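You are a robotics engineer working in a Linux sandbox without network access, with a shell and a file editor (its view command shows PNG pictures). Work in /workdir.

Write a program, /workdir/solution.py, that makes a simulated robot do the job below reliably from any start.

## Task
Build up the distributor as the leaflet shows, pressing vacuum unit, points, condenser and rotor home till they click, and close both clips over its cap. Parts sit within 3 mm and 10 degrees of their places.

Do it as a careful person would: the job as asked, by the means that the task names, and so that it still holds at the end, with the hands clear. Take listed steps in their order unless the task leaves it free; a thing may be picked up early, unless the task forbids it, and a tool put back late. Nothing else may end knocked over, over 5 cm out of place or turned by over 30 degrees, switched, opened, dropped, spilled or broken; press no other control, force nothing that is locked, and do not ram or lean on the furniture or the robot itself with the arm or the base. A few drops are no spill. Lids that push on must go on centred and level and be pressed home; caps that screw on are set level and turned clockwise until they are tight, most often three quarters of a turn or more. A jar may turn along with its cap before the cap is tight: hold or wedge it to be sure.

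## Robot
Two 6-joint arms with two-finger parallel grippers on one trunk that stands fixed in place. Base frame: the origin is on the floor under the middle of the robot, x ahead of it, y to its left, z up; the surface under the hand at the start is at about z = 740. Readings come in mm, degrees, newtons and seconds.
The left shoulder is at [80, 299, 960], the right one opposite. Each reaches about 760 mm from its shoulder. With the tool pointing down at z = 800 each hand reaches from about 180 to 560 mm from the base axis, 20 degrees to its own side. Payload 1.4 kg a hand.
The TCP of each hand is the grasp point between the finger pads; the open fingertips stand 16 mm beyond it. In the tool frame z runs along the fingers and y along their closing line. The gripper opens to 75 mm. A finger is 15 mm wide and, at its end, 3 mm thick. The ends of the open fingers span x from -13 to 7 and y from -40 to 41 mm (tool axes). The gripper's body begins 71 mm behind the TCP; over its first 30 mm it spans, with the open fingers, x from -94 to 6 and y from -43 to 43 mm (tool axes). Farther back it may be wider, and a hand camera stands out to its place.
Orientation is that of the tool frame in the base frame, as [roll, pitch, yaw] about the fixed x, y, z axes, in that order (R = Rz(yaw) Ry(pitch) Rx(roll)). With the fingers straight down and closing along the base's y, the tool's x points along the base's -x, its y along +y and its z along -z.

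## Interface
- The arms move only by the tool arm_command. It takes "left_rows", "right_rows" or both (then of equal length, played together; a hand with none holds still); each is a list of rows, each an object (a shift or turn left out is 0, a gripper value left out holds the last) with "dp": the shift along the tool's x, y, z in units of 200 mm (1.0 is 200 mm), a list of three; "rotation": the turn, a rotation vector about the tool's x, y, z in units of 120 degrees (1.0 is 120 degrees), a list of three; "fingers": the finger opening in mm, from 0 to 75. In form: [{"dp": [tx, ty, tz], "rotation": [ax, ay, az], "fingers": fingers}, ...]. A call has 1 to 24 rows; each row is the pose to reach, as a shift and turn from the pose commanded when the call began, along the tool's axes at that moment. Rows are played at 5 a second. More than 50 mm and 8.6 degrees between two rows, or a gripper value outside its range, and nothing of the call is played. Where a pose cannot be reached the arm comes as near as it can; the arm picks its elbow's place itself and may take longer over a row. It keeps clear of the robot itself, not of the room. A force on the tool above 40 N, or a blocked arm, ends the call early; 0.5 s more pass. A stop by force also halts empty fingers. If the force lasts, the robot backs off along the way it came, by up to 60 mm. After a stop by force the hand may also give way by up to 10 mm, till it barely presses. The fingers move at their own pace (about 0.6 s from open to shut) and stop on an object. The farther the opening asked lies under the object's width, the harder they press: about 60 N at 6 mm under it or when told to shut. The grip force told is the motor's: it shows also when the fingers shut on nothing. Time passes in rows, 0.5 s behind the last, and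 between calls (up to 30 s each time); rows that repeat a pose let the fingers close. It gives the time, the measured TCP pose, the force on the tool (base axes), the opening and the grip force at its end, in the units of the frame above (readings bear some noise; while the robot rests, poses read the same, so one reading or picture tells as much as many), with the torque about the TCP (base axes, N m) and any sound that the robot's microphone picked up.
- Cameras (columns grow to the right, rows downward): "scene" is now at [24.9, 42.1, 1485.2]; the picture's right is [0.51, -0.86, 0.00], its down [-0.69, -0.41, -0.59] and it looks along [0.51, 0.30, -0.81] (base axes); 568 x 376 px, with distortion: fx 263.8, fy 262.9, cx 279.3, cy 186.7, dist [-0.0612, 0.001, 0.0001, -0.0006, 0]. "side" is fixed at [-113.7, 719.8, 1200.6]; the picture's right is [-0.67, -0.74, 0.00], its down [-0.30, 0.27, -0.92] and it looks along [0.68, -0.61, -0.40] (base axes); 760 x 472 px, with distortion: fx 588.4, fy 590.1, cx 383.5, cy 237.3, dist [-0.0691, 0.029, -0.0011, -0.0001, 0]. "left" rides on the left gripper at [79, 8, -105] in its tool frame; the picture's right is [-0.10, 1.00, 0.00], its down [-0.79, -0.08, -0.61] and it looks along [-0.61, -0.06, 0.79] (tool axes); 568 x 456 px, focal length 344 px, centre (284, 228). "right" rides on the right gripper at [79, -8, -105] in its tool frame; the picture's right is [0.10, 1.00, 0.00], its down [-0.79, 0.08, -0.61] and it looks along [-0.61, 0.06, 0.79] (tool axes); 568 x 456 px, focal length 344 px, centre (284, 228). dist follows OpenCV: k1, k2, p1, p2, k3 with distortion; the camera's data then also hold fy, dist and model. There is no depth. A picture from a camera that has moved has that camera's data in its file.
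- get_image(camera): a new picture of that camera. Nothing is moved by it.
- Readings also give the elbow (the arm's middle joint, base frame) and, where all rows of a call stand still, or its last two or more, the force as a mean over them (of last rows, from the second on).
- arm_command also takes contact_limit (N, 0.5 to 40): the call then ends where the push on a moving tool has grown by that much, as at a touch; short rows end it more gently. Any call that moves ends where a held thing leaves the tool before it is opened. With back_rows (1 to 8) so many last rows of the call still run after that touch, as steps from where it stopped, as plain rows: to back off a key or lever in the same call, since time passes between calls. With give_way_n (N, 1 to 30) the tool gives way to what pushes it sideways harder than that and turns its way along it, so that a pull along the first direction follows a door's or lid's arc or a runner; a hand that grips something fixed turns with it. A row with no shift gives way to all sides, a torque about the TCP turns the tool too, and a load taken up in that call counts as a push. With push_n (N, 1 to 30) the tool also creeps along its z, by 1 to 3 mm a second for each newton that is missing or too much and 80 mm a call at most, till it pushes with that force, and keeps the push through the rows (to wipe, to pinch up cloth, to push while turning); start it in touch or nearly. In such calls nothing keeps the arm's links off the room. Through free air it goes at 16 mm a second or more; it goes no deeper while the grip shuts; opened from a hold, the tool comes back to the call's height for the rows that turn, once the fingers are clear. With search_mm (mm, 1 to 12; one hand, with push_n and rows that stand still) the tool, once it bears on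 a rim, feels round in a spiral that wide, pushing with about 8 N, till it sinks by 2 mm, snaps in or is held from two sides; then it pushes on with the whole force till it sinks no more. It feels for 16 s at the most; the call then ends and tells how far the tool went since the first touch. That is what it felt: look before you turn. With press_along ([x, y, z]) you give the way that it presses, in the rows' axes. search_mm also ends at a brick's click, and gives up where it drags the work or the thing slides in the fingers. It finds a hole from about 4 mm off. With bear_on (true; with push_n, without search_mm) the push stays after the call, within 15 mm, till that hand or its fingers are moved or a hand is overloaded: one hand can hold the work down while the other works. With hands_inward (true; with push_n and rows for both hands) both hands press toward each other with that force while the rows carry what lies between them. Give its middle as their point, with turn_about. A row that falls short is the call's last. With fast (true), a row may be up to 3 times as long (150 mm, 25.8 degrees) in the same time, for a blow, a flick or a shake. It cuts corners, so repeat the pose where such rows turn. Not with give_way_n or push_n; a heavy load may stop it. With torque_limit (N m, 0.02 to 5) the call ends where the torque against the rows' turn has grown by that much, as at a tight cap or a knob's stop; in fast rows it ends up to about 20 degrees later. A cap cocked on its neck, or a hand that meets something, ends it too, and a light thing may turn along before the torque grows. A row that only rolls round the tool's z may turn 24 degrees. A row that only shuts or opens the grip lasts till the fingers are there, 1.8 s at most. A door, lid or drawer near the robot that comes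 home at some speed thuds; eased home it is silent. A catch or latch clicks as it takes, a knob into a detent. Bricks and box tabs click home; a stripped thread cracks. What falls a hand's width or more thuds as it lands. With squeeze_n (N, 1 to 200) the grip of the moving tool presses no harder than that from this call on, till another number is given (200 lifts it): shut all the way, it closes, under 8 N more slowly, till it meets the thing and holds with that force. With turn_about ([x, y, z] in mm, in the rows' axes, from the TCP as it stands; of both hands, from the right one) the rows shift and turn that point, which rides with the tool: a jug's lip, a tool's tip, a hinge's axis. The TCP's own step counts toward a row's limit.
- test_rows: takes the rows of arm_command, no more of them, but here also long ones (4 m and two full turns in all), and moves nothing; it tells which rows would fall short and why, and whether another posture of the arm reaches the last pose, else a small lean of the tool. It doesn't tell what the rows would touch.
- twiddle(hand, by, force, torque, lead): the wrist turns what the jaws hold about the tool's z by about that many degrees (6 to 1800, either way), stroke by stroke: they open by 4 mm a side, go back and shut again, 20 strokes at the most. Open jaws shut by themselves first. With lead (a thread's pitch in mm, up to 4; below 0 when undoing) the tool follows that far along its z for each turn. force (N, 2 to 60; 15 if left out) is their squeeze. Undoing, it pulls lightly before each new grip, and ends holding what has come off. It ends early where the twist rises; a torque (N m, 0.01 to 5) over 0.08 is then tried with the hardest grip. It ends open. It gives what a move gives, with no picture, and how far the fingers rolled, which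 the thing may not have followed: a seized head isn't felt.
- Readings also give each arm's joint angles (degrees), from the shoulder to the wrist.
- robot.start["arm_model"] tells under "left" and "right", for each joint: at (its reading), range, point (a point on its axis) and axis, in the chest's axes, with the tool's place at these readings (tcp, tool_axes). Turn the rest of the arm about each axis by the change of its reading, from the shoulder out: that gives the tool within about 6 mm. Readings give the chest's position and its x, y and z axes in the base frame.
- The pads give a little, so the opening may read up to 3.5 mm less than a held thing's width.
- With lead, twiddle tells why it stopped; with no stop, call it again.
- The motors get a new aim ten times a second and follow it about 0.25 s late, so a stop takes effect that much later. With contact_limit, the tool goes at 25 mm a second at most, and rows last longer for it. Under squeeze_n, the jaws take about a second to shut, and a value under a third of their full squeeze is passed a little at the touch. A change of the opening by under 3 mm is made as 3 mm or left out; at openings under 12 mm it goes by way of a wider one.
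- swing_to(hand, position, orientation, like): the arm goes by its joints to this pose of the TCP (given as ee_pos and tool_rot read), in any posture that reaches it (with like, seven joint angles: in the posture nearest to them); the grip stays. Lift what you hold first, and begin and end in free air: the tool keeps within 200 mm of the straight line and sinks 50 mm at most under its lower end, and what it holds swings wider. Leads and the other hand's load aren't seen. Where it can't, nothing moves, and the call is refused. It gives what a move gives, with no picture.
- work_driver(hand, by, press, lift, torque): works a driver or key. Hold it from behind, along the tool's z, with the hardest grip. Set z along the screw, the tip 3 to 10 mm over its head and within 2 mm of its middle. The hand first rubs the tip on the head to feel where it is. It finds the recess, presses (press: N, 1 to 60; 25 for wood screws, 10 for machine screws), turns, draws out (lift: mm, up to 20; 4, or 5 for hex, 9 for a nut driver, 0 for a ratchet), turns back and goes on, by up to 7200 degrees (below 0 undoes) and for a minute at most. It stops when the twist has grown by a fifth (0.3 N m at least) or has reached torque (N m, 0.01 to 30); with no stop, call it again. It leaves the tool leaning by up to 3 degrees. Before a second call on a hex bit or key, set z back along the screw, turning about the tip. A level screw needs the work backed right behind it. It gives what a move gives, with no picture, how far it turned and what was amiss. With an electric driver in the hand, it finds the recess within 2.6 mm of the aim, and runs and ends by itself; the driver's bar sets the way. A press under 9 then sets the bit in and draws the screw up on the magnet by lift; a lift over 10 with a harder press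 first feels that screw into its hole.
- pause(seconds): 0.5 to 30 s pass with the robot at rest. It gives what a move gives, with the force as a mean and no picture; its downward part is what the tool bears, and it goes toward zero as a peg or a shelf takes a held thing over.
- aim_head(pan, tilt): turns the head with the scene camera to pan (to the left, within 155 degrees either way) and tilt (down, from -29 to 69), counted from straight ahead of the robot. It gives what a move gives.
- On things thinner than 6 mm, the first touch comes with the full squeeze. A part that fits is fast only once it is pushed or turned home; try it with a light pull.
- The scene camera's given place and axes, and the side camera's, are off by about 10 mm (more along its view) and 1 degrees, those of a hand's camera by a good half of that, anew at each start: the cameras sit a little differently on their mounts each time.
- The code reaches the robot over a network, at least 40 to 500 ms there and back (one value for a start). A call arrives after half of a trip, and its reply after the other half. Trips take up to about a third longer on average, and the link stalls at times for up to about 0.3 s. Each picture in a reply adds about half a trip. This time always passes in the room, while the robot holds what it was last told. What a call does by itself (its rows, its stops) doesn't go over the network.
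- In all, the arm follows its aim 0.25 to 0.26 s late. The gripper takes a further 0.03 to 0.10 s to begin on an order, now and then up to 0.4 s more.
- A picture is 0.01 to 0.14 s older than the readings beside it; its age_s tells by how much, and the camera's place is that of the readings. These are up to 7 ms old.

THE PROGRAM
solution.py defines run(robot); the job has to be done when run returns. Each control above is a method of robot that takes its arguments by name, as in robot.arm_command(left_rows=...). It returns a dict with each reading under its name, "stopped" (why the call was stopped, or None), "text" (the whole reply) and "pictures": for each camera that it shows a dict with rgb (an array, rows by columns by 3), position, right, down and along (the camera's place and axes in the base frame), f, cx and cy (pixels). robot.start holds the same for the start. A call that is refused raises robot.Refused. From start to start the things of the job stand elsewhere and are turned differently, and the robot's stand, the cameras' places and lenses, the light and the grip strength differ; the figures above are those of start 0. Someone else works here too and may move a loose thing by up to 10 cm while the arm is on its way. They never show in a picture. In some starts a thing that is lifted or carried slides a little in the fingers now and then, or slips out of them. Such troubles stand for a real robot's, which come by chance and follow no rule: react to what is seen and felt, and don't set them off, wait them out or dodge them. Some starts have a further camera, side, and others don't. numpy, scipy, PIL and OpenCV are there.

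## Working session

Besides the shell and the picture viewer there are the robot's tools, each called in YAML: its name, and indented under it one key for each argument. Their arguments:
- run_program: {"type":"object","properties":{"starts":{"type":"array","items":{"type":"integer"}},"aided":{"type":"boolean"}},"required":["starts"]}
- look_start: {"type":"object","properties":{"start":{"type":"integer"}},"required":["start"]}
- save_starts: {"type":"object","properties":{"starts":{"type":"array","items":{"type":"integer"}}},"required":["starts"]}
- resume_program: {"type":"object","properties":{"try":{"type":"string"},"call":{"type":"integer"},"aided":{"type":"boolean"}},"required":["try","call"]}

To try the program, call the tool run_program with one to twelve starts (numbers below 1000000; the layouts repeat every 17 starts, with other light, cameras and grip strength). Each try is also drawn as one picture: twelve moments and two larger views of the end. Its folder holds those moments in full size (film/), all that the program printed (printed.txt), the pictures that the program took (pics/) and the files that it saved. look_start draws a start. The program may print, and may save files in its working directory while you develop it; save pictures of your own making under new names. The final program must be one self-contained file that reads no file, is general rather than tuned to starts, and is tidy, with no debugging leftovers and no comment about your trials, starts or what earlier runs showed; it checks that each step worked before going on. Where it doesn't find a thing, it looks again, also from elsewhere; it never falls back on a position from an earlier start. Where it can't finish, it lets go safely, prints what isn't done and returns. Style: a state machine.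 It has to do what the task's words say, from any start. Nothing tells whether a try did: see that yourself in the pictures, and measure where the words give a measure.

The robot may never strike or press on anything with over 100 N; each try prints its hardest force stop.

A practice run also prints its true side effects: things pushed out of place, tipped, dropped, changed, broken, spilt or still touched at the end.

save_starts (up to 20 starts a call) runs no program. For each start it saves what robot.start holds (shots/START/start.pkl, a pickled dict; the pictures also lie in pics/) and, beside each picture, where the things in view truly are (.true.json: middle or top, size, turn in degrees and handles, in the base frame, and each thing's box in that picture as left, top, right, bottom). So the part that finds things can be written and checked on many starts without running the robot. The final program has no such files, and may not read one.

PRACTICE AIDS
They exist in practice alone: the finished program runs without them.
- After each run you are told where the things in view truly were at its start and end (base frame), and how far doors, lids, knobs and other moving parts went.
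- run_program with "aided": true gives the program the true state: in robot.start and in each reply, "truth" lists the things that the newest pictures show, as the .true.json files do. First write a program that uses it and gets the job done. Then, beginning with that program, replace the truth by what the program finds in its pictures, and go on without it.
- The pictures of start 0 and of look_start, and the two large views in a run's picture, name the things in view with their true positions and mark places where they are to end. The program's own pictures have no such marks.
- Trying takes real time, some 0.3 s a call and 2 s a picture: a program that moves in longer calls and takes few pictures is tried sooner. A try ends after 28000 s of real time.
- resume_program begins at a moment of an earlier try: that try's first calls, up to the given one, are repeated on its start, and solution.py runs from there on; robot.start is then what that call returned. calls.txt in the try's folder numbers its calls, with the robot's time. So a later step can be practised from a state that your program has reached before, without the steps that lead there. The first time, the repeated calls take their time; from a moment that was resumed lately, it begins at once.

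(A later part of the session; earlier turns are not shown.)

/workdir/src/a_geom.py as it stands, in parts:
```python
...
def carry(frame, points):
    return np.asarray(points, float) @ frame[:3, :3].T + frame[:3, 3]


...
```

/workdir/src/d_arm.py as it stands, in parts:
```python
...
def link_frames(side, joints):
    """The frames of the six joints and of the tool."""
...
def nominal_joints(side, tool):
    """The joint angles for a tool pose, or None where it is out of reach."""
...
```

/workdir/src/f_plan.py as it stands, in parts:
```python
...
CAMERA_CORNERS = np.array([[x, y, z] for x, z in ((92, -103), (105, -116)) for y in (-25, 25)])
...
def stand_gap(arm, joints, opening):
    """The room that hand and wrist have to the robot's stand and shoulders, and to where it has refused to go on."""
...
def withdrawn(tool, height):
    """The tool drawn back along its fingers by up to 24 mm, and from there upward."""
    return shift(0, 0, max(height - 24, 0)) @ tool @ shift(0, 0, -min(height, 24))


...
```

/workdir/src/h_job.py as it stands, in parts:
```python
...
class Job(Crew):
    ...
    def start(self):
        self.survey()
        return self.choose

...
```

View /workdir/v/a.png

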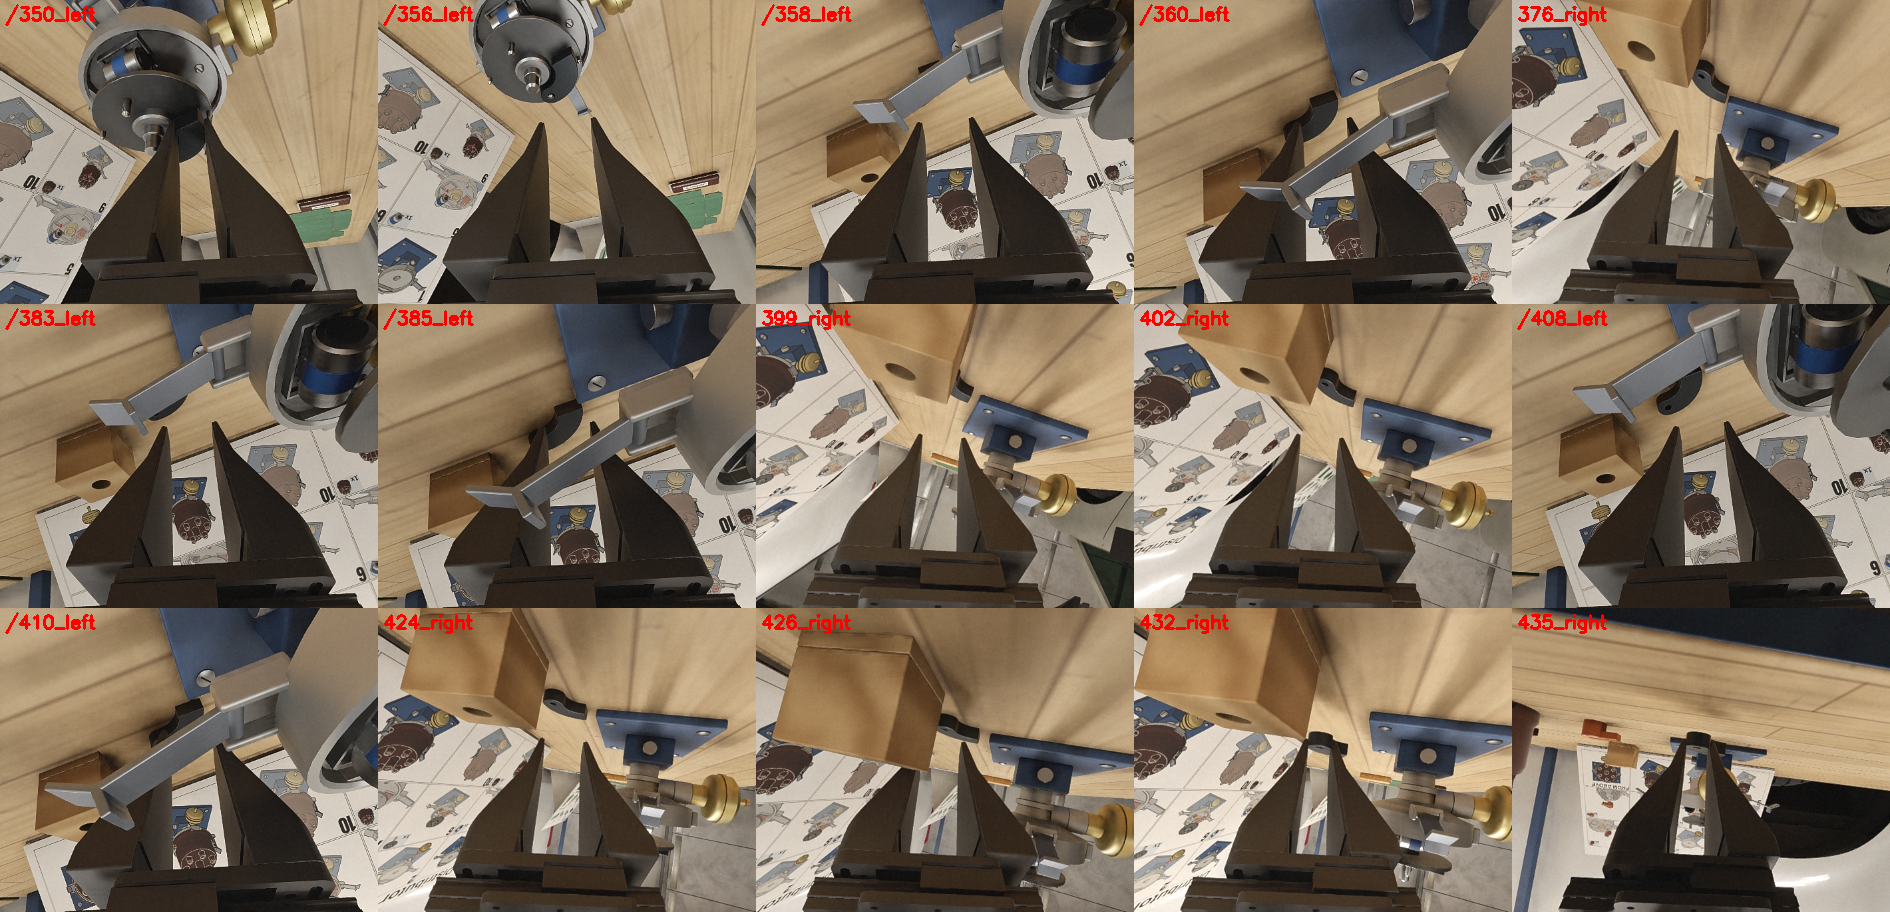

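```bash
cd /workdir && cp solution.py sol_056.py && cat > solution.py <<'P'
import numpy as np, cv2
def run(robot):
    print(robot.start["text"][:900])
    for cam in ("scene","right"):
        robot.get_image(camera=cam)
    robot.aim_head(pan=35, tilt=69)
    robot.get_image(camera="scene")
    try: robot.get_image(camera="side")
    except Exception as e: print(e)
P
cat src/z_dev.py | head -150
```

```text
# ---------------------------------------------------------------- development only
import pickle, sys, os, time, collections
np.set_printoptions(precision=2, suppress=True, linewidth=200)
LOG = open('log.txt', 'w', buffering=1)
DEV = dict(calls=0, pics=0, truth={}, t=0.0)
def note(*a): print(f"[{DEV['calls']} t{DEV['t']:.0f} p{DEV['pics']}]", *[np.round(x, 2) if isinstance(x, (float, np.ndarray)) else x for x in a], file=LOG)
class Tap:
    def __init__(s, robot): s.r = robot; s.start = robot.start; s.Refused = robot.Refused; s.f = open('tape.pkl', 'wb'); pickle.dump(('start', {}, dict(robot.start)), s.f)
    def __getattr__(s, name):
        def f(**k):
            r = getattr(s.r, name)(**k); DEV['calls'] += 1; DEV['t'] = r.get('t', DEV['t']); DEV['pics'] += name == 'get_image'
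            pickle.dump((name, k, {a: b for a, b in r.items() if a != 'pictures' or name == 'get_image'}), s.f); s.f.flush()
            if 'truth' in r: DEV['truth'] = r['truth']
            if name == 'get_image': DEV['rgb'] = r['pictures'][k['camera']]['rgb']
            if name != 'get_image':
                extra = [l for l in r['text'].split('\n') if not l.startswith(('left', 'right', 't:', 'chest', 'head'))]
                if r['stopped'] or r.get('heard') or 'out of reach' in r['text']: note('TEXT', r['stopped'], r.get('heard'), [l for l in extra if 'reach' in l], [l for l in r['text'].split('\n') if 'out of reach' in l])
            return r
        return f
_pinit = Picture.__init__
def pinit(s, d): _pinit(s, d); s.raw = d['rgb']; s.no = DEV['pics']; s.call = DEV['calls']
Picture.__init__ = pinit
os.makedirs('fits', exist_ok=True); FITS = open('fits.pkl', 'wb')
def shot(fit, label, size=220):
    pic = fit.picture; u = pic.project(carry(fit.frame, fit.mesh.points)); c = (u.min(0) + u.max(0)) / 2; h = (u.max(0) - u.min(0)).max() / 2 * 1.3 + 8; z = size / (2 * h)
    M = np.array([[-z, 0, size / 2 + z * c[0]], [0, -z, size / 2 + z * c[1]]]); im = cv2.warpAffine(np.ascontiguousarray(pic.raw[:, :, ::-1]), M, (size, size), flags=cv2.INTER_CUBIC)
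    for p in fit.outline().pixels[::1 if z > 1.5 else 2]: cv2.circle(im, tuple(np.round((M @ [*p, 1]) * 8).astype(int)), 3, (0, 0, 255), -1, cv2.LINE_AA, 3)
    for k, t in enumerate((f'p{pic.no} {label}', f'{fit.support:.2f} {fit.colour:.2f} {fit.shown:.2f}')):
        cv2.putText(im, t, (2, 12 + 13 * k), 0, .42, (0, 0, 0), 3); cv2.putText(im, t, (2, 12 + 13 * k), 0, .42, (0, 255, 255), 1)
    nm = lambda m: next((k.name for k in KINDS.values() if k.mesh is m), None) or float(m.points[1, 1] * 2 - 4)
    pickle.dump(dict(pic=pic.no, call=pic.call, kind=nm(fit.mesh), frame=fit.frame, others=[(nm(m), f) for m, f in fit.others], label=label, support=fit.support, colour=fit.colour, shown=fit.shown), FITS); FITS.flush()
    DEV['n'] = DEV.get('n', 0) + 1; cv2.imwrite(f"fits/{DEV['n']:03d}_p{pic.no:03d}_{label.replace(' ', '_')}.png", im)
_record = World.record
def record(s, view, thing, fit):
    before = step_between(inv(view.camera) @ thing.frame, fit.frame); _record(s, view, thing, fit); shot(fit, thing.kind.name[:6])
    note('  saw', view.arm.name[0], thing.kind.name, f'{fit.support:.2f} {fit.colour:.2f} {fit.shown:.2f}', 'at', thing.middle, 'miss', before, 'noise', view.noise, view.arm.slack[0])
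World.record = record

def noted(s, view, fit):
    shot(fit, 'held'); L = view.arm.load; F = view.arm.mount @ fit.frame
    note('  held', L.kind.name, f'{fit.support:.2f} {fit.colour:.2f} {fit.shown:.2f}', 'vs prior', step_between(np.eye(4), F @ inv(L.prior)), 'open', view.arm.opening)
Arm.force = property(lambda s: np.array(s.link.readings.get(f"{s.name}_mean force", s.reading("wrist_force"))))
_pl = Fit.plausible.fget
def pl(s): DEV['fit'] = s; return _pl(s)
Fit.plausible = property(pl)
_tl = World.track_load
def track_load(s, view, *g):
    ok = _tl(s, view, *g); noted(s, view, DEV['fit']); return ok
World.track_load = track_load
def truth_of(kind):
    KN = {WEIGHT: 'advance weight', PLATE: 'breaker plate', POINTS: 'breaker points', CONDENSER: 'condenser', CAP: 'distributor cap', SHAFT: 'distributor shaft', ROTOR: 'rotor', VACUUM: 'vacuum unit', CLIP: 'spring clip'}
    T = DEV['truth']; T = T.get('things', []) if isinstance(T, dict) else T
    return [(t['centre'], t.get('yaw'), t.get('tilt')) for t in T if KN[kind] in t['name']]
def miss_of(s): a = s.move.arm; return s.base_frame(s.seat)[:3, :3].T @ (a.tool @ a.load.frame - s.goal)[:3, 3]
_sight = Job.sight
def sight(s):
    _sight(s); a = s.move.arm
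    note('  SIGHT miss', miss_of(s), 'rot', step_between(s.goal, a.tool @ a.load.frame)[3:].round(1), 'F', a.force, 'truth', truth_of(s.seat.kind))
Job.sight = sight
_bear = Arm.bear
def bear(s, stages, point):
    try: _bear(s, stages, point)
    finally: note('  push', round(norm(stages[0][1])), 'miss', (s.tool - s.tool_at(stages[0][0]) @ s.tweak)[:3, 3].round(1), 'F', s.force, 'clicks', s.link.clicks)
Arm.bear = bear
_wiggle = Job.wiggle
def wiggle(s, *a):
    b = miss_of(s); _wiggle(s, *a); note('  wiggle', b.round(1), '->', miss_of(s).round(1), 'F', s.move.arm.force)
Job.wiggle = wiggle
_glide = Arm.glide
def glide(s, goal, *a, **k):
    _glide(s, goal, *a, **k); note('    glide', (s.tool - goal)[:3, 3].round(1), 'lag', (s.aim - s.joints - s.burden()).round(1))
Arm.glide = glide
KINDS = {k.name: k for k in globals().values() if isinstance(k, Kind)}
def freeze(o, memo):
    import copy
    if id(o) in memo: return memo[id(o)]
    if isinstance(o, Kind): return ('@kind', o.name)
    if isinstance(o, (Tap, Picture, Mesh)): return None
    if isinstance(o, np.ndarray): return None if o.dtype == np.uint8 and o.size > 50000 else o
    if isinstance(o, collections.Counter): return ('@counter', dict(o))
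    if isinstance(o, list): r = memo[id(o)] = []; r += [freeze(x, memo) for x in o]; return r
    if isinstance(o, tuple): return tuple(freeze(x, memo) for x in o)
    if isinstance(o, dict): return ('@dict', [(freeze(k, memo), freeze(v, memo)) for k, v in o.items()])
    if globals().get(type(o).__name__) is type(o):
        r = memo[id(o)] = {'@class': type(o).__name__}; r.update({k: freeze(v, memo) for k, v in vars(o).items() if k not in ('readings', 'robot')}); return r
    return o
def thaw(o, memo):
    if id(o) in memo: return memo[id(o)]
    if isinstance(o, list): r = memo[id(o)] = []; r += [thaw(x, memo) for x in o]; return r
    if isinstance(o, tuple):
        if len(o) == 2 and isinstance(o[0], str) and o[0].startswith('@'):
            return KINDS[o[1]] if o[0] == '@kind' else collections.Counter(o[1]) if o[0] == '@counter' else {thaw(k, memo): thaw(v, memo) for k, v in o[1]}
        return tuple(thaw(x, memo) for x in o)
    if isinstance(o, dict):
        r = memo[id(o)] = object.__new__(globals()[o['@class']]); vars(r).update({k: thaw(v, memo) for k, v in o.items() if k != '@class'}); return r
    return o
os.makedirs('ck', exist_ok=True)
def checkpoint(job, state):
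    rd = {k: v for k, v in job.link.readings.items() if k != 'pictures'}
    pickle.dump((freeze(job, {}), state.__name__, {k: DEV[k] for k in ('calls', 'pics')}, rd), open(f"ck/{DEV['calls']}.pkl", 'wb'))
def restore(robot, run, call):
    import glob
    frozen, name, dev, rd = pickle.load(open((glob.glob(f'/workdir/runs/{run}/ck/{call}.pkl') or glob.glob(f'/workdir/runs/{run}*/ck/{call}.pkl'))[0], 'rb')); DEV.update(dev)
    job = thaw(frozen, {}); job.link.robot = robot; job.link.readings = rd; vars(job).setdefault('presses', list(PRESSES))
    for k, v in vars(Job(type('R', (), dict(start=rd)))).items(): vars(job).setdefault(k, v)
    for a in job.arms:
        for k, v in vars(Arm(job.link, a.name)).items(): vars(a).setdefault(k, v)
    if not job.clips:
        job.clips = dict(zip((1, -1), job.world.find(CLIP)))
        for c in job.clips.values(): c.doubt = np.diag(CLIP_SPREAD ** 2)
    if job.move: vars(job.move).setdefault('part', job.part); vars(job.move.grasp).setdefault('shifted', False); vars(job.move).setdefault('shoved', False)
    return job, getattr(job, {'approach': 'choose', 'close_clips': 'choose', 'finish': 'choose'}.get(name, name))
def describe(job, state):
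    m = job.move; txt = ''
    if state.__name__ in ('approach', 'line_up', 'set_down') and m:
        tl = lambda F: round(angle_between((F @ m.grasp.tool)[:3, 2], -UP) * -np.sign((F @ m.grasp.tool)[2, 0]))
        txt = f"{job.part.kind.name} {m.arm.name} tilt {tl(job.part.frame)}/{tl(m.goal)} w{m.grasp.width} cost {m.cost:.1f} final {m.final} firm {m.grasp.firm} shoved {m.shoved} from {job.part.middle} to {m.goal[:3, 3]}"
    note('STATE', state.__name__, txt)

def gallery(job, n=5):
    """extra close views of the assembly"""
    used = []
    def worth(arm, joints):
        cam = arm.tool_at(joints) @ arm.mount; d = unit(cam[:3, 3] - point)
        return min([angle_between(d, u) for u in used] + [50]) / 8
    for k in range(n):
        point = carry(job.housing.frame, (-25 if job.step == 1 else 0, 0, 65 if job.step < 3 else 90))
        v = job.look_at(point, 175 if k % 2 == 0 else 210, None, worth) or job.look_at(point, 240, None, worth)
        if v:
            used.append(unit(v.camera[:3, 3] - point))
            for t in [job.housing] + job.seated: job.world.track(v, t)

_track = World.track
def track(s, view, thing):
    ok = _track(s, view, thing)
    if not ok:
        fit = s.fit(view, thing)
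        if fit and fit.slide().shown >= 0.12: fit.settle(); note('  NOT SEEN', thing.kind.name, f'{fit.support:.2f} {fit.colour:.2f} {fit.shown:.2f}'); shot(fit, 'not')
    return ok
World.track = track

_ca = Crew.clip_angle
def clip_angle(s, view, side):
    a = _ca(s, view, side); note('  CLIP', side, a); return a
Crew.clip_angle = clip_angle
```

resume_program:
  try: "056_start204"
  call: 389

```text
start 204: the program ran to its end; ended at 896 s after 5 calls; force stops 0; side effects: distributor weight2 is still touched; picture: runs/057_start204/film.png
truly, at the start (base frame, mm): breaker plate middle [429.0, 418.0, 749.0], turned 0.0 degrees; distributor shaft middle [379.0, 137.0, 762.0], turned 63.0 degrees; advance weight middle [577.0, 300.0, 744.0], turned -10.0 degrees; advance weight middle [571.0, 90.0, 744.0], turned -10.0 degrees; distributor cap middle [418.0, -71.0, 790.0], turned -145.0 degrees; vacuum unit middle [373.0, 313.0, 763.0], turned -110.0 degrees; breaker points middle [519.0, 464.0, 747.0], turned 4.0 degrees; condenser middle [306.0, 320.0, 748.0], turned 35.0 degrees; rotor middle [441.0, 41.0, 749.0], turned 94.0 degrees; left spring clip middle [513.0, 256.0, 812.0], turned to 75.0 degrees (shut 0.0, open 75.0); right spring clip middle [513.0, 94.0, 812.0], turned to 75.0 degrees (shut 0.0, open 75.0)
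truly, at the end (base frame, mm): breaker plate middle [509.0, 175.0, 823.0], turned -90.0 degrees; distributor shaft middle [513.0, 176.0, 821.0], turned 92.0 degrees; advance weight middle [501.0, 190.0, 850.0], turned 89.0 degrees; advance weight middle [342.0, 144.0, 745.0], turned -97.0 degrees; distributor cap middle [418.0, -71.0, 790.0], turned -145.0 degrees; vacuum unit middle [451.0, 175.0, 794.0], turned -90.0 degrees; breaker points middle [513.0, 201.0, 826.0], turned -90.0 degrees; condenser middle [513.0, 149.0, 826.0], turned 90.0 degrees; rotor middle [441.0, 41.0, 749.0], turned 94.0 degrees; right spring clip middle [513.0, 94.0, 812.0], turned to 75.0 degrees (shut 0.0, open 75.0); left spring clip middle [513.0, 256.0, 812.0], turned to 75.0 degrees (shut 0.0, open 75.0); distributor leaflet middle [763.0, 123.0, 873.0], turned -90.0 degrees
truly, parts that move: left spring clip turns from 0 (shut) to 75 (open) degrees: 75 at the start, 75 to 75 on the way, 75 at the end; right spring clip turns from 0 (shut) to 75 (open) degrees: 75 at the start, 75 to 75 on the way, 75 at the end; green gift box inner wall turns from 90 (shut) to 0 (open) degrees: -0 at the start, -0 to -0 on the way, -0 at the end
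t: 894.8
left_ee_pos: [201.3, 423.1, 981.2]
left_tool_rot: [179.2, 0.7, -179.7]
left_wrist_force: [-0.3, 0.1, 0.1]
left_wrist_torque: [-0.02, -0.01, 0.01]
left_opening: 25.1
left_finger_force: 0.2
left_joint angles: [-33.4, -11.8, 0.0, 114.7, 76.1, 90.3, -33.1]
left_elbow: [31.8, 281.1, 1217.8]
right_ee_pos: [331.5, 129.2, 757.7]
right_tool_rot: [-175.8, 46.2, -179.8]
right_wrist_force: [0.4, 0.4, 0.5]
right_wrist_torque: [-0.05, -0.02, 0.03]
right_opening: 14.3
right_finger_force: 60.2
right_joint angles: [67.6, 56.5, 0.0, 78.6, 28.0, 133.8, 62.3]
right_elbow: [152.1, -78.1, 1106.0]
right joints allow a turn about the tool's z of: [50.0, -110.0]
chest position: [0.0, -0.1, 960.1]
chest axes: [[1.0, 0.0, 0.0], [0.0, 1.0, 0.0], [0.0, 0.0, 1.0]]
head pan, tilt: [11.8, 59.3]
stops so far: 1
```

```bash
cd /workdir && cat runs/057_start204/printed.txt | tail -12; ls runs/057_start204/pics | tail -12;  cat > solution.py <<'P'
import numpy as np, cv2
def run(robot):
    s = robot.start
    print([l for l in s["text"].split("\n") if not l.startswith(("left","chest","head"))])
    robot.aim_head(pan=35, tilt=69)
    robot.get_image(camera="scene")
    try: robot.get_image(camera="side")
    except Exception as e: print(e)
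P
```

```text
right_tool_rot: [-175.8, 46.2, -179.8]
right_wrist_force: [0.4, 0.4, 0.5]
right_wrist_torque: [-0.05, -0.02, 0.03]
right_opening: 14.3
right_finger_force: 60.2
right_joint angles: [67.6, 56.5, 0.0, 78.6, 28.0, 133.8, 62.3]
right_elbow: [152.1, -78.1, 1106.0]
right joints allow a turn about the tool's z of: [50.0, -110.0]
chest position: [0.0, -0.1, 960.1]
chest axes: [[1.0, 0.0, 0.0], [0.0, 1.0, 0.0], [0.0, 0.0, 1.0]]
head pan, tilt: [11.8, 59.3]
stops so far: 1
438_scene.json
438_scene.png
439_right.json
439_right.png
441_scene.json
441_scene.png
442_side.json
442_side.png
```

resume_program:
  try: "056_start204"
  call: 395

```text
start 204: the program ran to its end; ended at 907 s after 3 calls; force stops 1, the hardest at 50 N; side effects: none; picture: runs/058_start204/film.png
truly, at the start (base frame, mm): breaker plate middle [429.0, 418.0, 749.0], turned 0.0 degrees; distributor shaft middle [379.0, 137.0, 762.0], turned 63.0 degrees; advance weight middle [577.0, 300.0, 744.0], turned -10.0 degrees; advance weight middle [571.0, 90.0, 744.0], turned -10.0 degrees; distributor cap middle [418.0, -71.0, 790.0], turned -145.0 degrees; vacuum unit middle [373.0, 313.0, 763.0], turned -110.0 degrees; breaker points middle [519.0, 464.0, 747.0], turned 4.0 degrees; condenser middle [306.0, 320.0, 748.0], turned 35.0 degrees; rotor middle [441.0, 41.0, 749.0], turned 94.0 degrees; left spring clip middle [513.0, 256.0, 812.0], turned to 75.0 degrees (shut 0.0, open 75.0); right spring clip middle [513.0, 94.0, 812.0], turned to 75.0 degrees (shut 0.0, open 75.0)
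truly, at the end (base frame, mm): breaker plate middle [509.0, 175.0, 823.0], turned -90.0 degrees; distributor shaft middle [513.0, 176.0, 821.0], turned 92.0 degrees; advance weight middle [501.0, 190.0, 850.0], turned 89.0 degrees; advance weight middle [344.0, 148.0, 744.0], turned -98.0 degrees; distributor cap middle [418.0, -71.0, 790.0], turned -145.0 degrees; vacuum unit middle [451.0, 175.0, 794.0], turned -90.0 degrees; breaker points middle [513.0, 201.0, 826.0], turned -90.0 degrees; condenser middle [513.0, 149.0, 826.0], turned 90.0 degrees; rotor middle [441.0, 41.0, 749.0], turned 94.0 degrees; right spring clip middle [513.0, 94.0, 812.0], turned to 75.0 degrees (shut 0.0, open 75.0); left spring clip middle [513.0, 256.0, 812.0], turned to 75.0 degrees (shut 0.0, open 75.0); jerky middle [408.0, 730.0, 750.0], turned 0.0 degrees; distributor leaflet middle [763.0, 123.0, 873.0], turned -90.0 degrees
truly, parts that move: left spring clip turns from 0 (shut) to 75 (open) degrees: 75 at the start, 75 to 75 on the way, 75 at the end; right spring clip turns from 0 (shut) to 75 (open) degrees: 75 at the start, 75 to 75 on the way, 75 at the end
['t: 905.5', 'right_ee_pos: [332.4, 123.5, 783.2]', 'right_tool_rot: [-177.1, 54.9, 172.5]', 'right_wrist_force: [-0.4, -1.1, -0.5]', 'right_wrist_torque: [0.03, -0.07, -0.01]', 'right_opening: 25.3', 'right_finger_force: 0.1', 'right_joint angles: [69.8, 55.8, 0.0, 76.8, 34.7, 143.9, 72.4]', 'right_elbow: [142.1, -76.1, 1108.0]', "right joints allow a turn about the tool's z of: [40.0, -110.0]", 'stops so far: 2, the hardest at 50 N', "stopped in row 7 (right hand): the force on the tool passed its limit at 50 N (the readings are from after the stop) (hand on the robot's body); the commanded pose is now the measured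 one"]
```

```bash
cd /workdir && cp sol_056.py solution.py && ls runs/058_start204/pics | tail -6; python3 - <<'P'
import cv2,glob,numpy as np
a=cv2.imread('runs/057_start204/pics/441_scene.png'); b=cv2.imread('runs/057_start204/pics/442_side.png')
fs=sorted(glob.glob('runs/058_start204/pics/*.png'))[-2:]
c,d=[cv2.imread(f) for f in fs]
r=lambda x: cv2.resize(x,(760,480))
cv2.imwrite('v/a.png',np.vstack([np.hstack([r(a),r(b)]),np.hstack([r(c),r(d)])]))
P
```

```text
447_scene.json
447_scene.png
448_side.json
448_side.png
```

View /workdir/v/a.png

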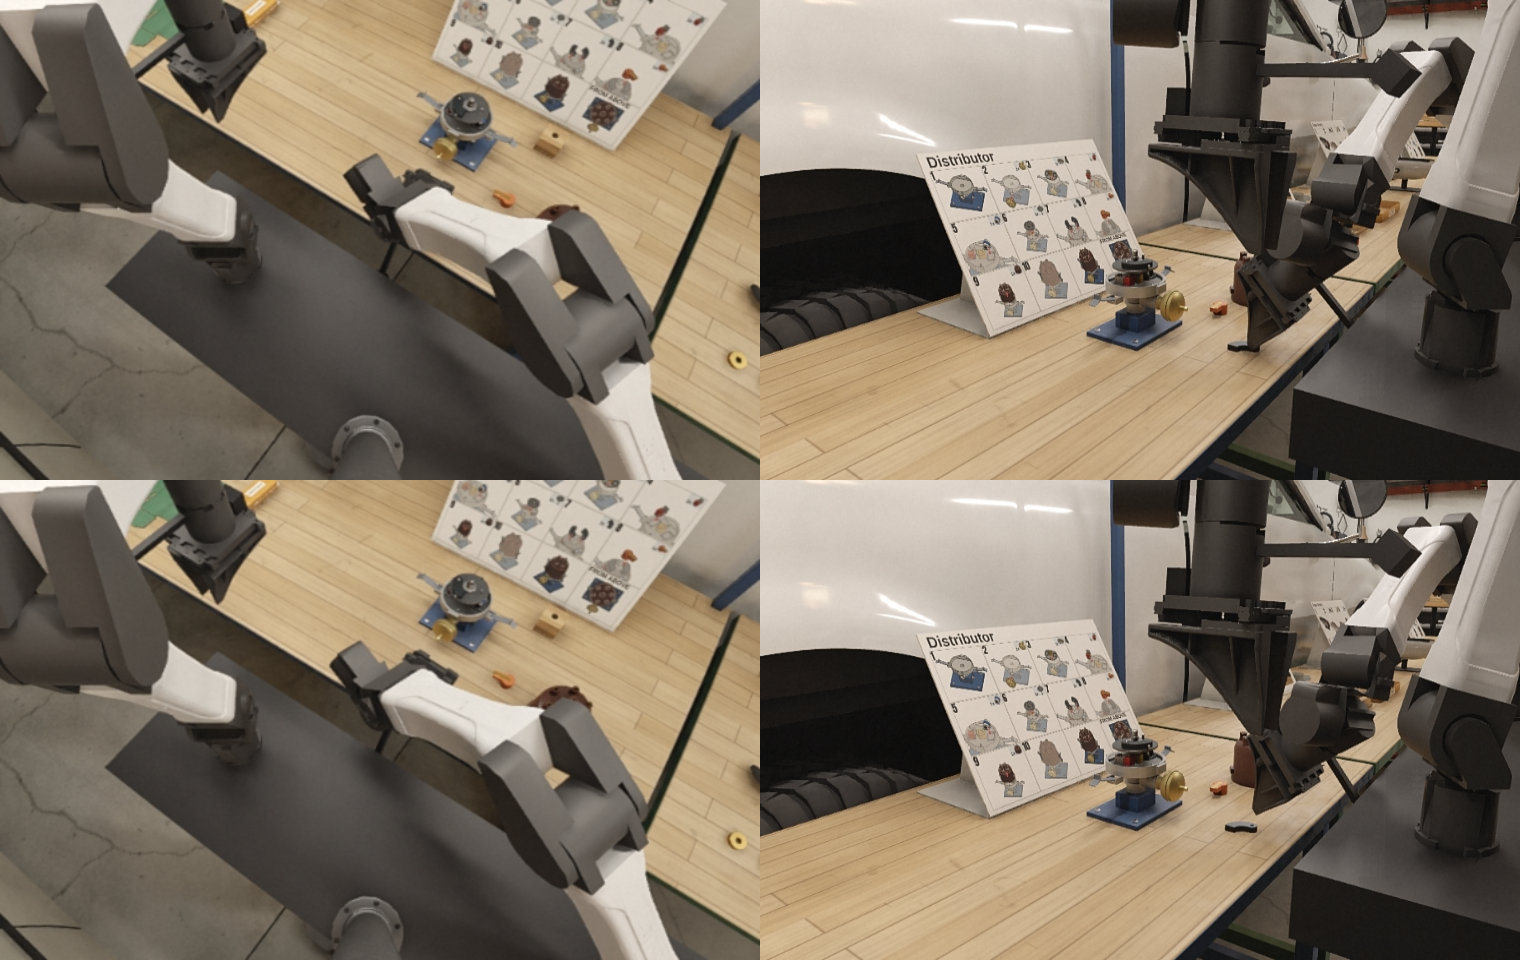

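```bash
cd /workdir && cat > t68.py <<'P'
exec(open('sol_056.py').read())
np.set_printoptions(precision=1,suppress=True)
for j in ([67.6,56.5,78.6,28.0,133.8,62.3],[69.8,55.8,76.8,34.7,143.9,72.4]):
    j=np.array(j); F=link_frames(-1,j)
    print(F[6][:3,3], carry(F[6],CAMERA_CORNERS), F[3:5,:3,3])
    class A: side=-1; foot=np.array([60,-300,740]); barred=[]
    print('gap',stand_gap(A,j,25), 'withdrawn', stand_gap(A,nominal_joints(-1,withdrawn(F[6],22)),25))
P
python3 t68.py; grep -h "would meet" runs/0[345]*/log.txt | cut -c1-420 | head -8; grep -c "would meet" runs/0[45]*/log.txt | grep -v ":0"; grep -h "robot's body" runs/*/log.txt | cut -c1-200 | head
```

```text
[331.1 129.4 757.1] [[192.  111.3 763.1]
 [194.4 161.2 760.6]
 [173.6 112.2 762.7]
 [176.1 162.1 760.2]] [[233.6 121.2 974.5]
 [241.8 141.1 903.7]]
gap 12.638875293170656 withdrawn -3.198338990767553
[332.7 123.5 783. ] [[193.2 122.1 767.6]
 [201.8 171.3 766.2]
 [175.3 125.1 764.5]
 [183.9 174.3 763. ]] [[218.6 131.1 986.7]
 [224.2 146.3 914.5]]
gap 14.29735095961982 withdrawn -3.36909423337201
[487 t1351 p91] TEXT None None [] ["left hand out of reach, approached as far as the arm can: row 11 (row 11: the arm would meet the robot's body; short by 5.0 mm and 0.0 degrees)"]
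[527 t1457 p108] TEXT None None [] ["left hand out of reach, approached as far as the arm can: row 12 (row 12: the arm would meet the robot's body; short by 6.0 mm and 1.0 degrees)"]
[27 t81 p10] TEXT None None [] ["right hand out of reach, approached as far as the arm can: row 18 (row 18: the arm would meet the robot's body; short by 9.0 mm and 1.0 degrees)"]
[46 t125 p17] TEXT None None [] ["right hand out of reach, approached as far as the arm can: row 17 (row 17: the arm would meet the robot's body; short by 3.0 mm and 0.0 degrees)"]
[496 t1295 p109] TEXT None None [] ["right hand out of reach, approached as far as the arm can: row 12 (row 12: the arm would meet the robot's body; short by 4.0 mm and 0.0 degrees)"]
[751 t1958 p180] TEXT None None [] ['right hand out of reach, approached as far as the arm can: row 7 (row 7: the arm would meet the other arm; short by 3.0 mm and 0.0 degrees)']
[227 t598 p52] TEXT None None [] ["left hand out of reach, approached as far as the arm can: row 8 (row 8: the arm would meet the robot's body; short by 5.0 mm and 0.0 degrees)"]
[236 t618 p53] TEXT None None [] ["left hand out of reach, approached as far as the arm can: row 10 (row 10: the arm would meet the robot's body; short by 3.0 mm and 0.0 degrees)"]
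runs/041_start25/log.txt:1
runs/044_start65/log.txt:1
runs/048_start42/log.txt:2
runs/048_start47/log.txt:17
runs/049_start4/log.txt:741
runs/054_start122/log.txt:2
[82 t0 p29] left hand would fall short: row 19, 20, 21, 22, 23, 24 (row 19: the arm would meet the robot's body; short by 11.0 mm and 0.0 degrees; no clear posture reaches the last pose from here)
[88 t0 p29] 60 0 0 [(755, 160, "robot's body"), (790, 160, "robot's body"), (830, 160, "robot's body"), (870, 160, "robot's body"), (910, 'every row is in reach'), (950, 'every row is in reach'), (100
[95 t0 p29] 60 -150 0 [(755, 260, "robot's body"), (790, 260, "robot's body"), (830, 220, "robot's body"), (870, 180, "robot's body"), (910, 'every row is in reach'), (950, 'every row is in reach'), (
[102 t0 p29] 60 -90 0 [(755, 210, "robot's body"), (790, 210, "robot's body"), (830, 200, "robot's body"), (870, 190, "robot's body"), (910, 'every row is in reach'), (950, 'every row is in reach'), (
[109 t0 p29] 60 0 30 [(755, 310, "robot's body"), (790, 310, "robot's body"), (830, 180, "robot's body"), (870, 160, "robot's body"), (910, 'every row is in reach'), (950, 'every row is in reach'), (1
[116 t0 p29] 60 0 -25 [(755, 150, "robot's body"), (790, 160, "robot's body"), (830, 170, "robot's body"), (870, 170, "robot's body"), (910, 340, 'he shoulder)'), (950, 340, 'he shoulder)'), (1000, 34
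[123 t0 p29] 450 150 0 [(755, 240, "robot's body"), (790, 240, "robot's body"), (830, 220, "robot's body"), (870, 180, "robot's body"), (910, 'every row is in reach'), (950, 'every row is in reach'), 
[137 t0 p29] -30 -150 0 [(755, 260, "robot's body"), (790, 260, "robot's body"), (830, 220, "robot's body"), (870, 180, "robot's body"), (910, 'every row is in reach'), (950, 'every row is in reach'),
[82 t0 p29] 0 -10 (array([215.,  40., 735.]), "robot's body")
[83 t0 p29] 0 0 (array([215.,  40., 750.]), "robot's body")
```

```bash
cd /workdir && cat sim.py; cat ck.py
```

```text
from maps import *
def finished(job):
    w=job.world
    for t in job.loose: w.things.remove(t)
    for i,seat in enumerate(SEATS):
        if i!=4: t=Thing(seat.kind,job.base_frame(seat)@seat.frames[0]); w.things.append(t); job.seated.append(t)
    job.step=len(SEATS)
def clips(job):
    out=[]
    for side in (1,-1):
        try: a,rot=job.plan_clip(side)
        except Setback: out.append('clip NONE'); continue
        z=-rot[:,2]; way=job.clip_way(side,rot); J=a.joints_for(way[-1]); st=a.strain(-25*side*job.housing.frame[:3,1],carry(way[-1],FINGERTIP),J)
        sw=heading(z)-90; ln=angle_between(z,UP); roll=heading((inv(pose(rz(sw)@rx(-ln)))[:3,:3]@rot@DOWN)[:,0])
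        out.append(f'clip{a.name[0].upper()} sw{sw:.0f} ln{ln:.0f} roll{roll:.0f} ramp{math.degrees(math.asin((FINGER_FACES@rot[2]).max())):.0f} strain{np.abs(st).max():.0f} room{joint_room(J+st):.0f}')
    return out
if __name__=='__main__':
  only=sys.argv[1]=='clips'
  for s in map(int,sys.argv[1+only:]):
    job=survey_of(s); w=job.world; out=[]; T=time.time()
    if only: finished(job)
    while True:
        job.oriented=w.find(CAP)[0] if w.find(CAP) else None
        try: st=job.choose().__name__
        except Setback as e: out.append(f'FAIL {e}'); break
        if st=='close_clip': out+=clips(job) if only else []; break
        if st!='approach': out.append(st); break
        m=job.move; part=m.part
        tl=lambda F:f"{angle_between((F@m.grasp.tool)[:3,2],-UP)*np.sign((F@m.grasp.tool)[2,0]*-1):.0f}"
        room=things_gap(job.others(part),part.frame@m.grasp.tool,m.grasp.opening)
        out.append(f"{part.kind.name[:4]}:{m.arm.name[0].upper()}{tl(part.frame)}/{tl(m.goal)}"+('' if m.grasp in GRASPS[part.kind] else '*')+(f'r{room:.0f}' if room<6 else '')+(f'({m.cost:.0f})' if m.final else f'SHOVE{(inv(job.housing.frame)@m.goal-inv(job.housing.frame)@part.frame)[:2,3].round()}' if m.shoved else '>')+('' if raised(m.arm,job.grasp_pose(24),HOVER-24) is not None else 'NOHOVER'))
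        w.things.remove(part); part=Thing(part.kind,m.goal if m.final else part.kind.lying_near(m.goal)); w.things.append(part)
        if m.final:
            job.step+=1; job.tries=0
            if job.step!=5: job.seated.append(part)
        if job.tries>7: out.append('LOOP'); break
    print(s,f'{time.time()-T:.0f}s',' '.join(out),flush=True)
"""load a checkpoint offline: from ck import *; job=load(RUN,CALL)"""
import os,sys,glob
os.makedirs('/tmp/off',exist_ok=True); _cwd=os.getcwd(); os.chdir('/tmp/off')
for _f in sorted(glob.glob('/workdir/src/[a-h]_*.py'))+['/workdir/src/z_dev.py']: exec(compile(open(_f).read(),_f,'exec'),globals())
LOG=sys.stdout
def load(run,call): return restore(None,run,call)[0]
def tape(run):
    f=open(sorted(glob.glob(f'/workdir/runs/{run}*/tape.pkl'),key=len)[0],'rb'); out=[]
    while True:
        try: out.append(pickle.load(f))
        except EOFError: return out
```

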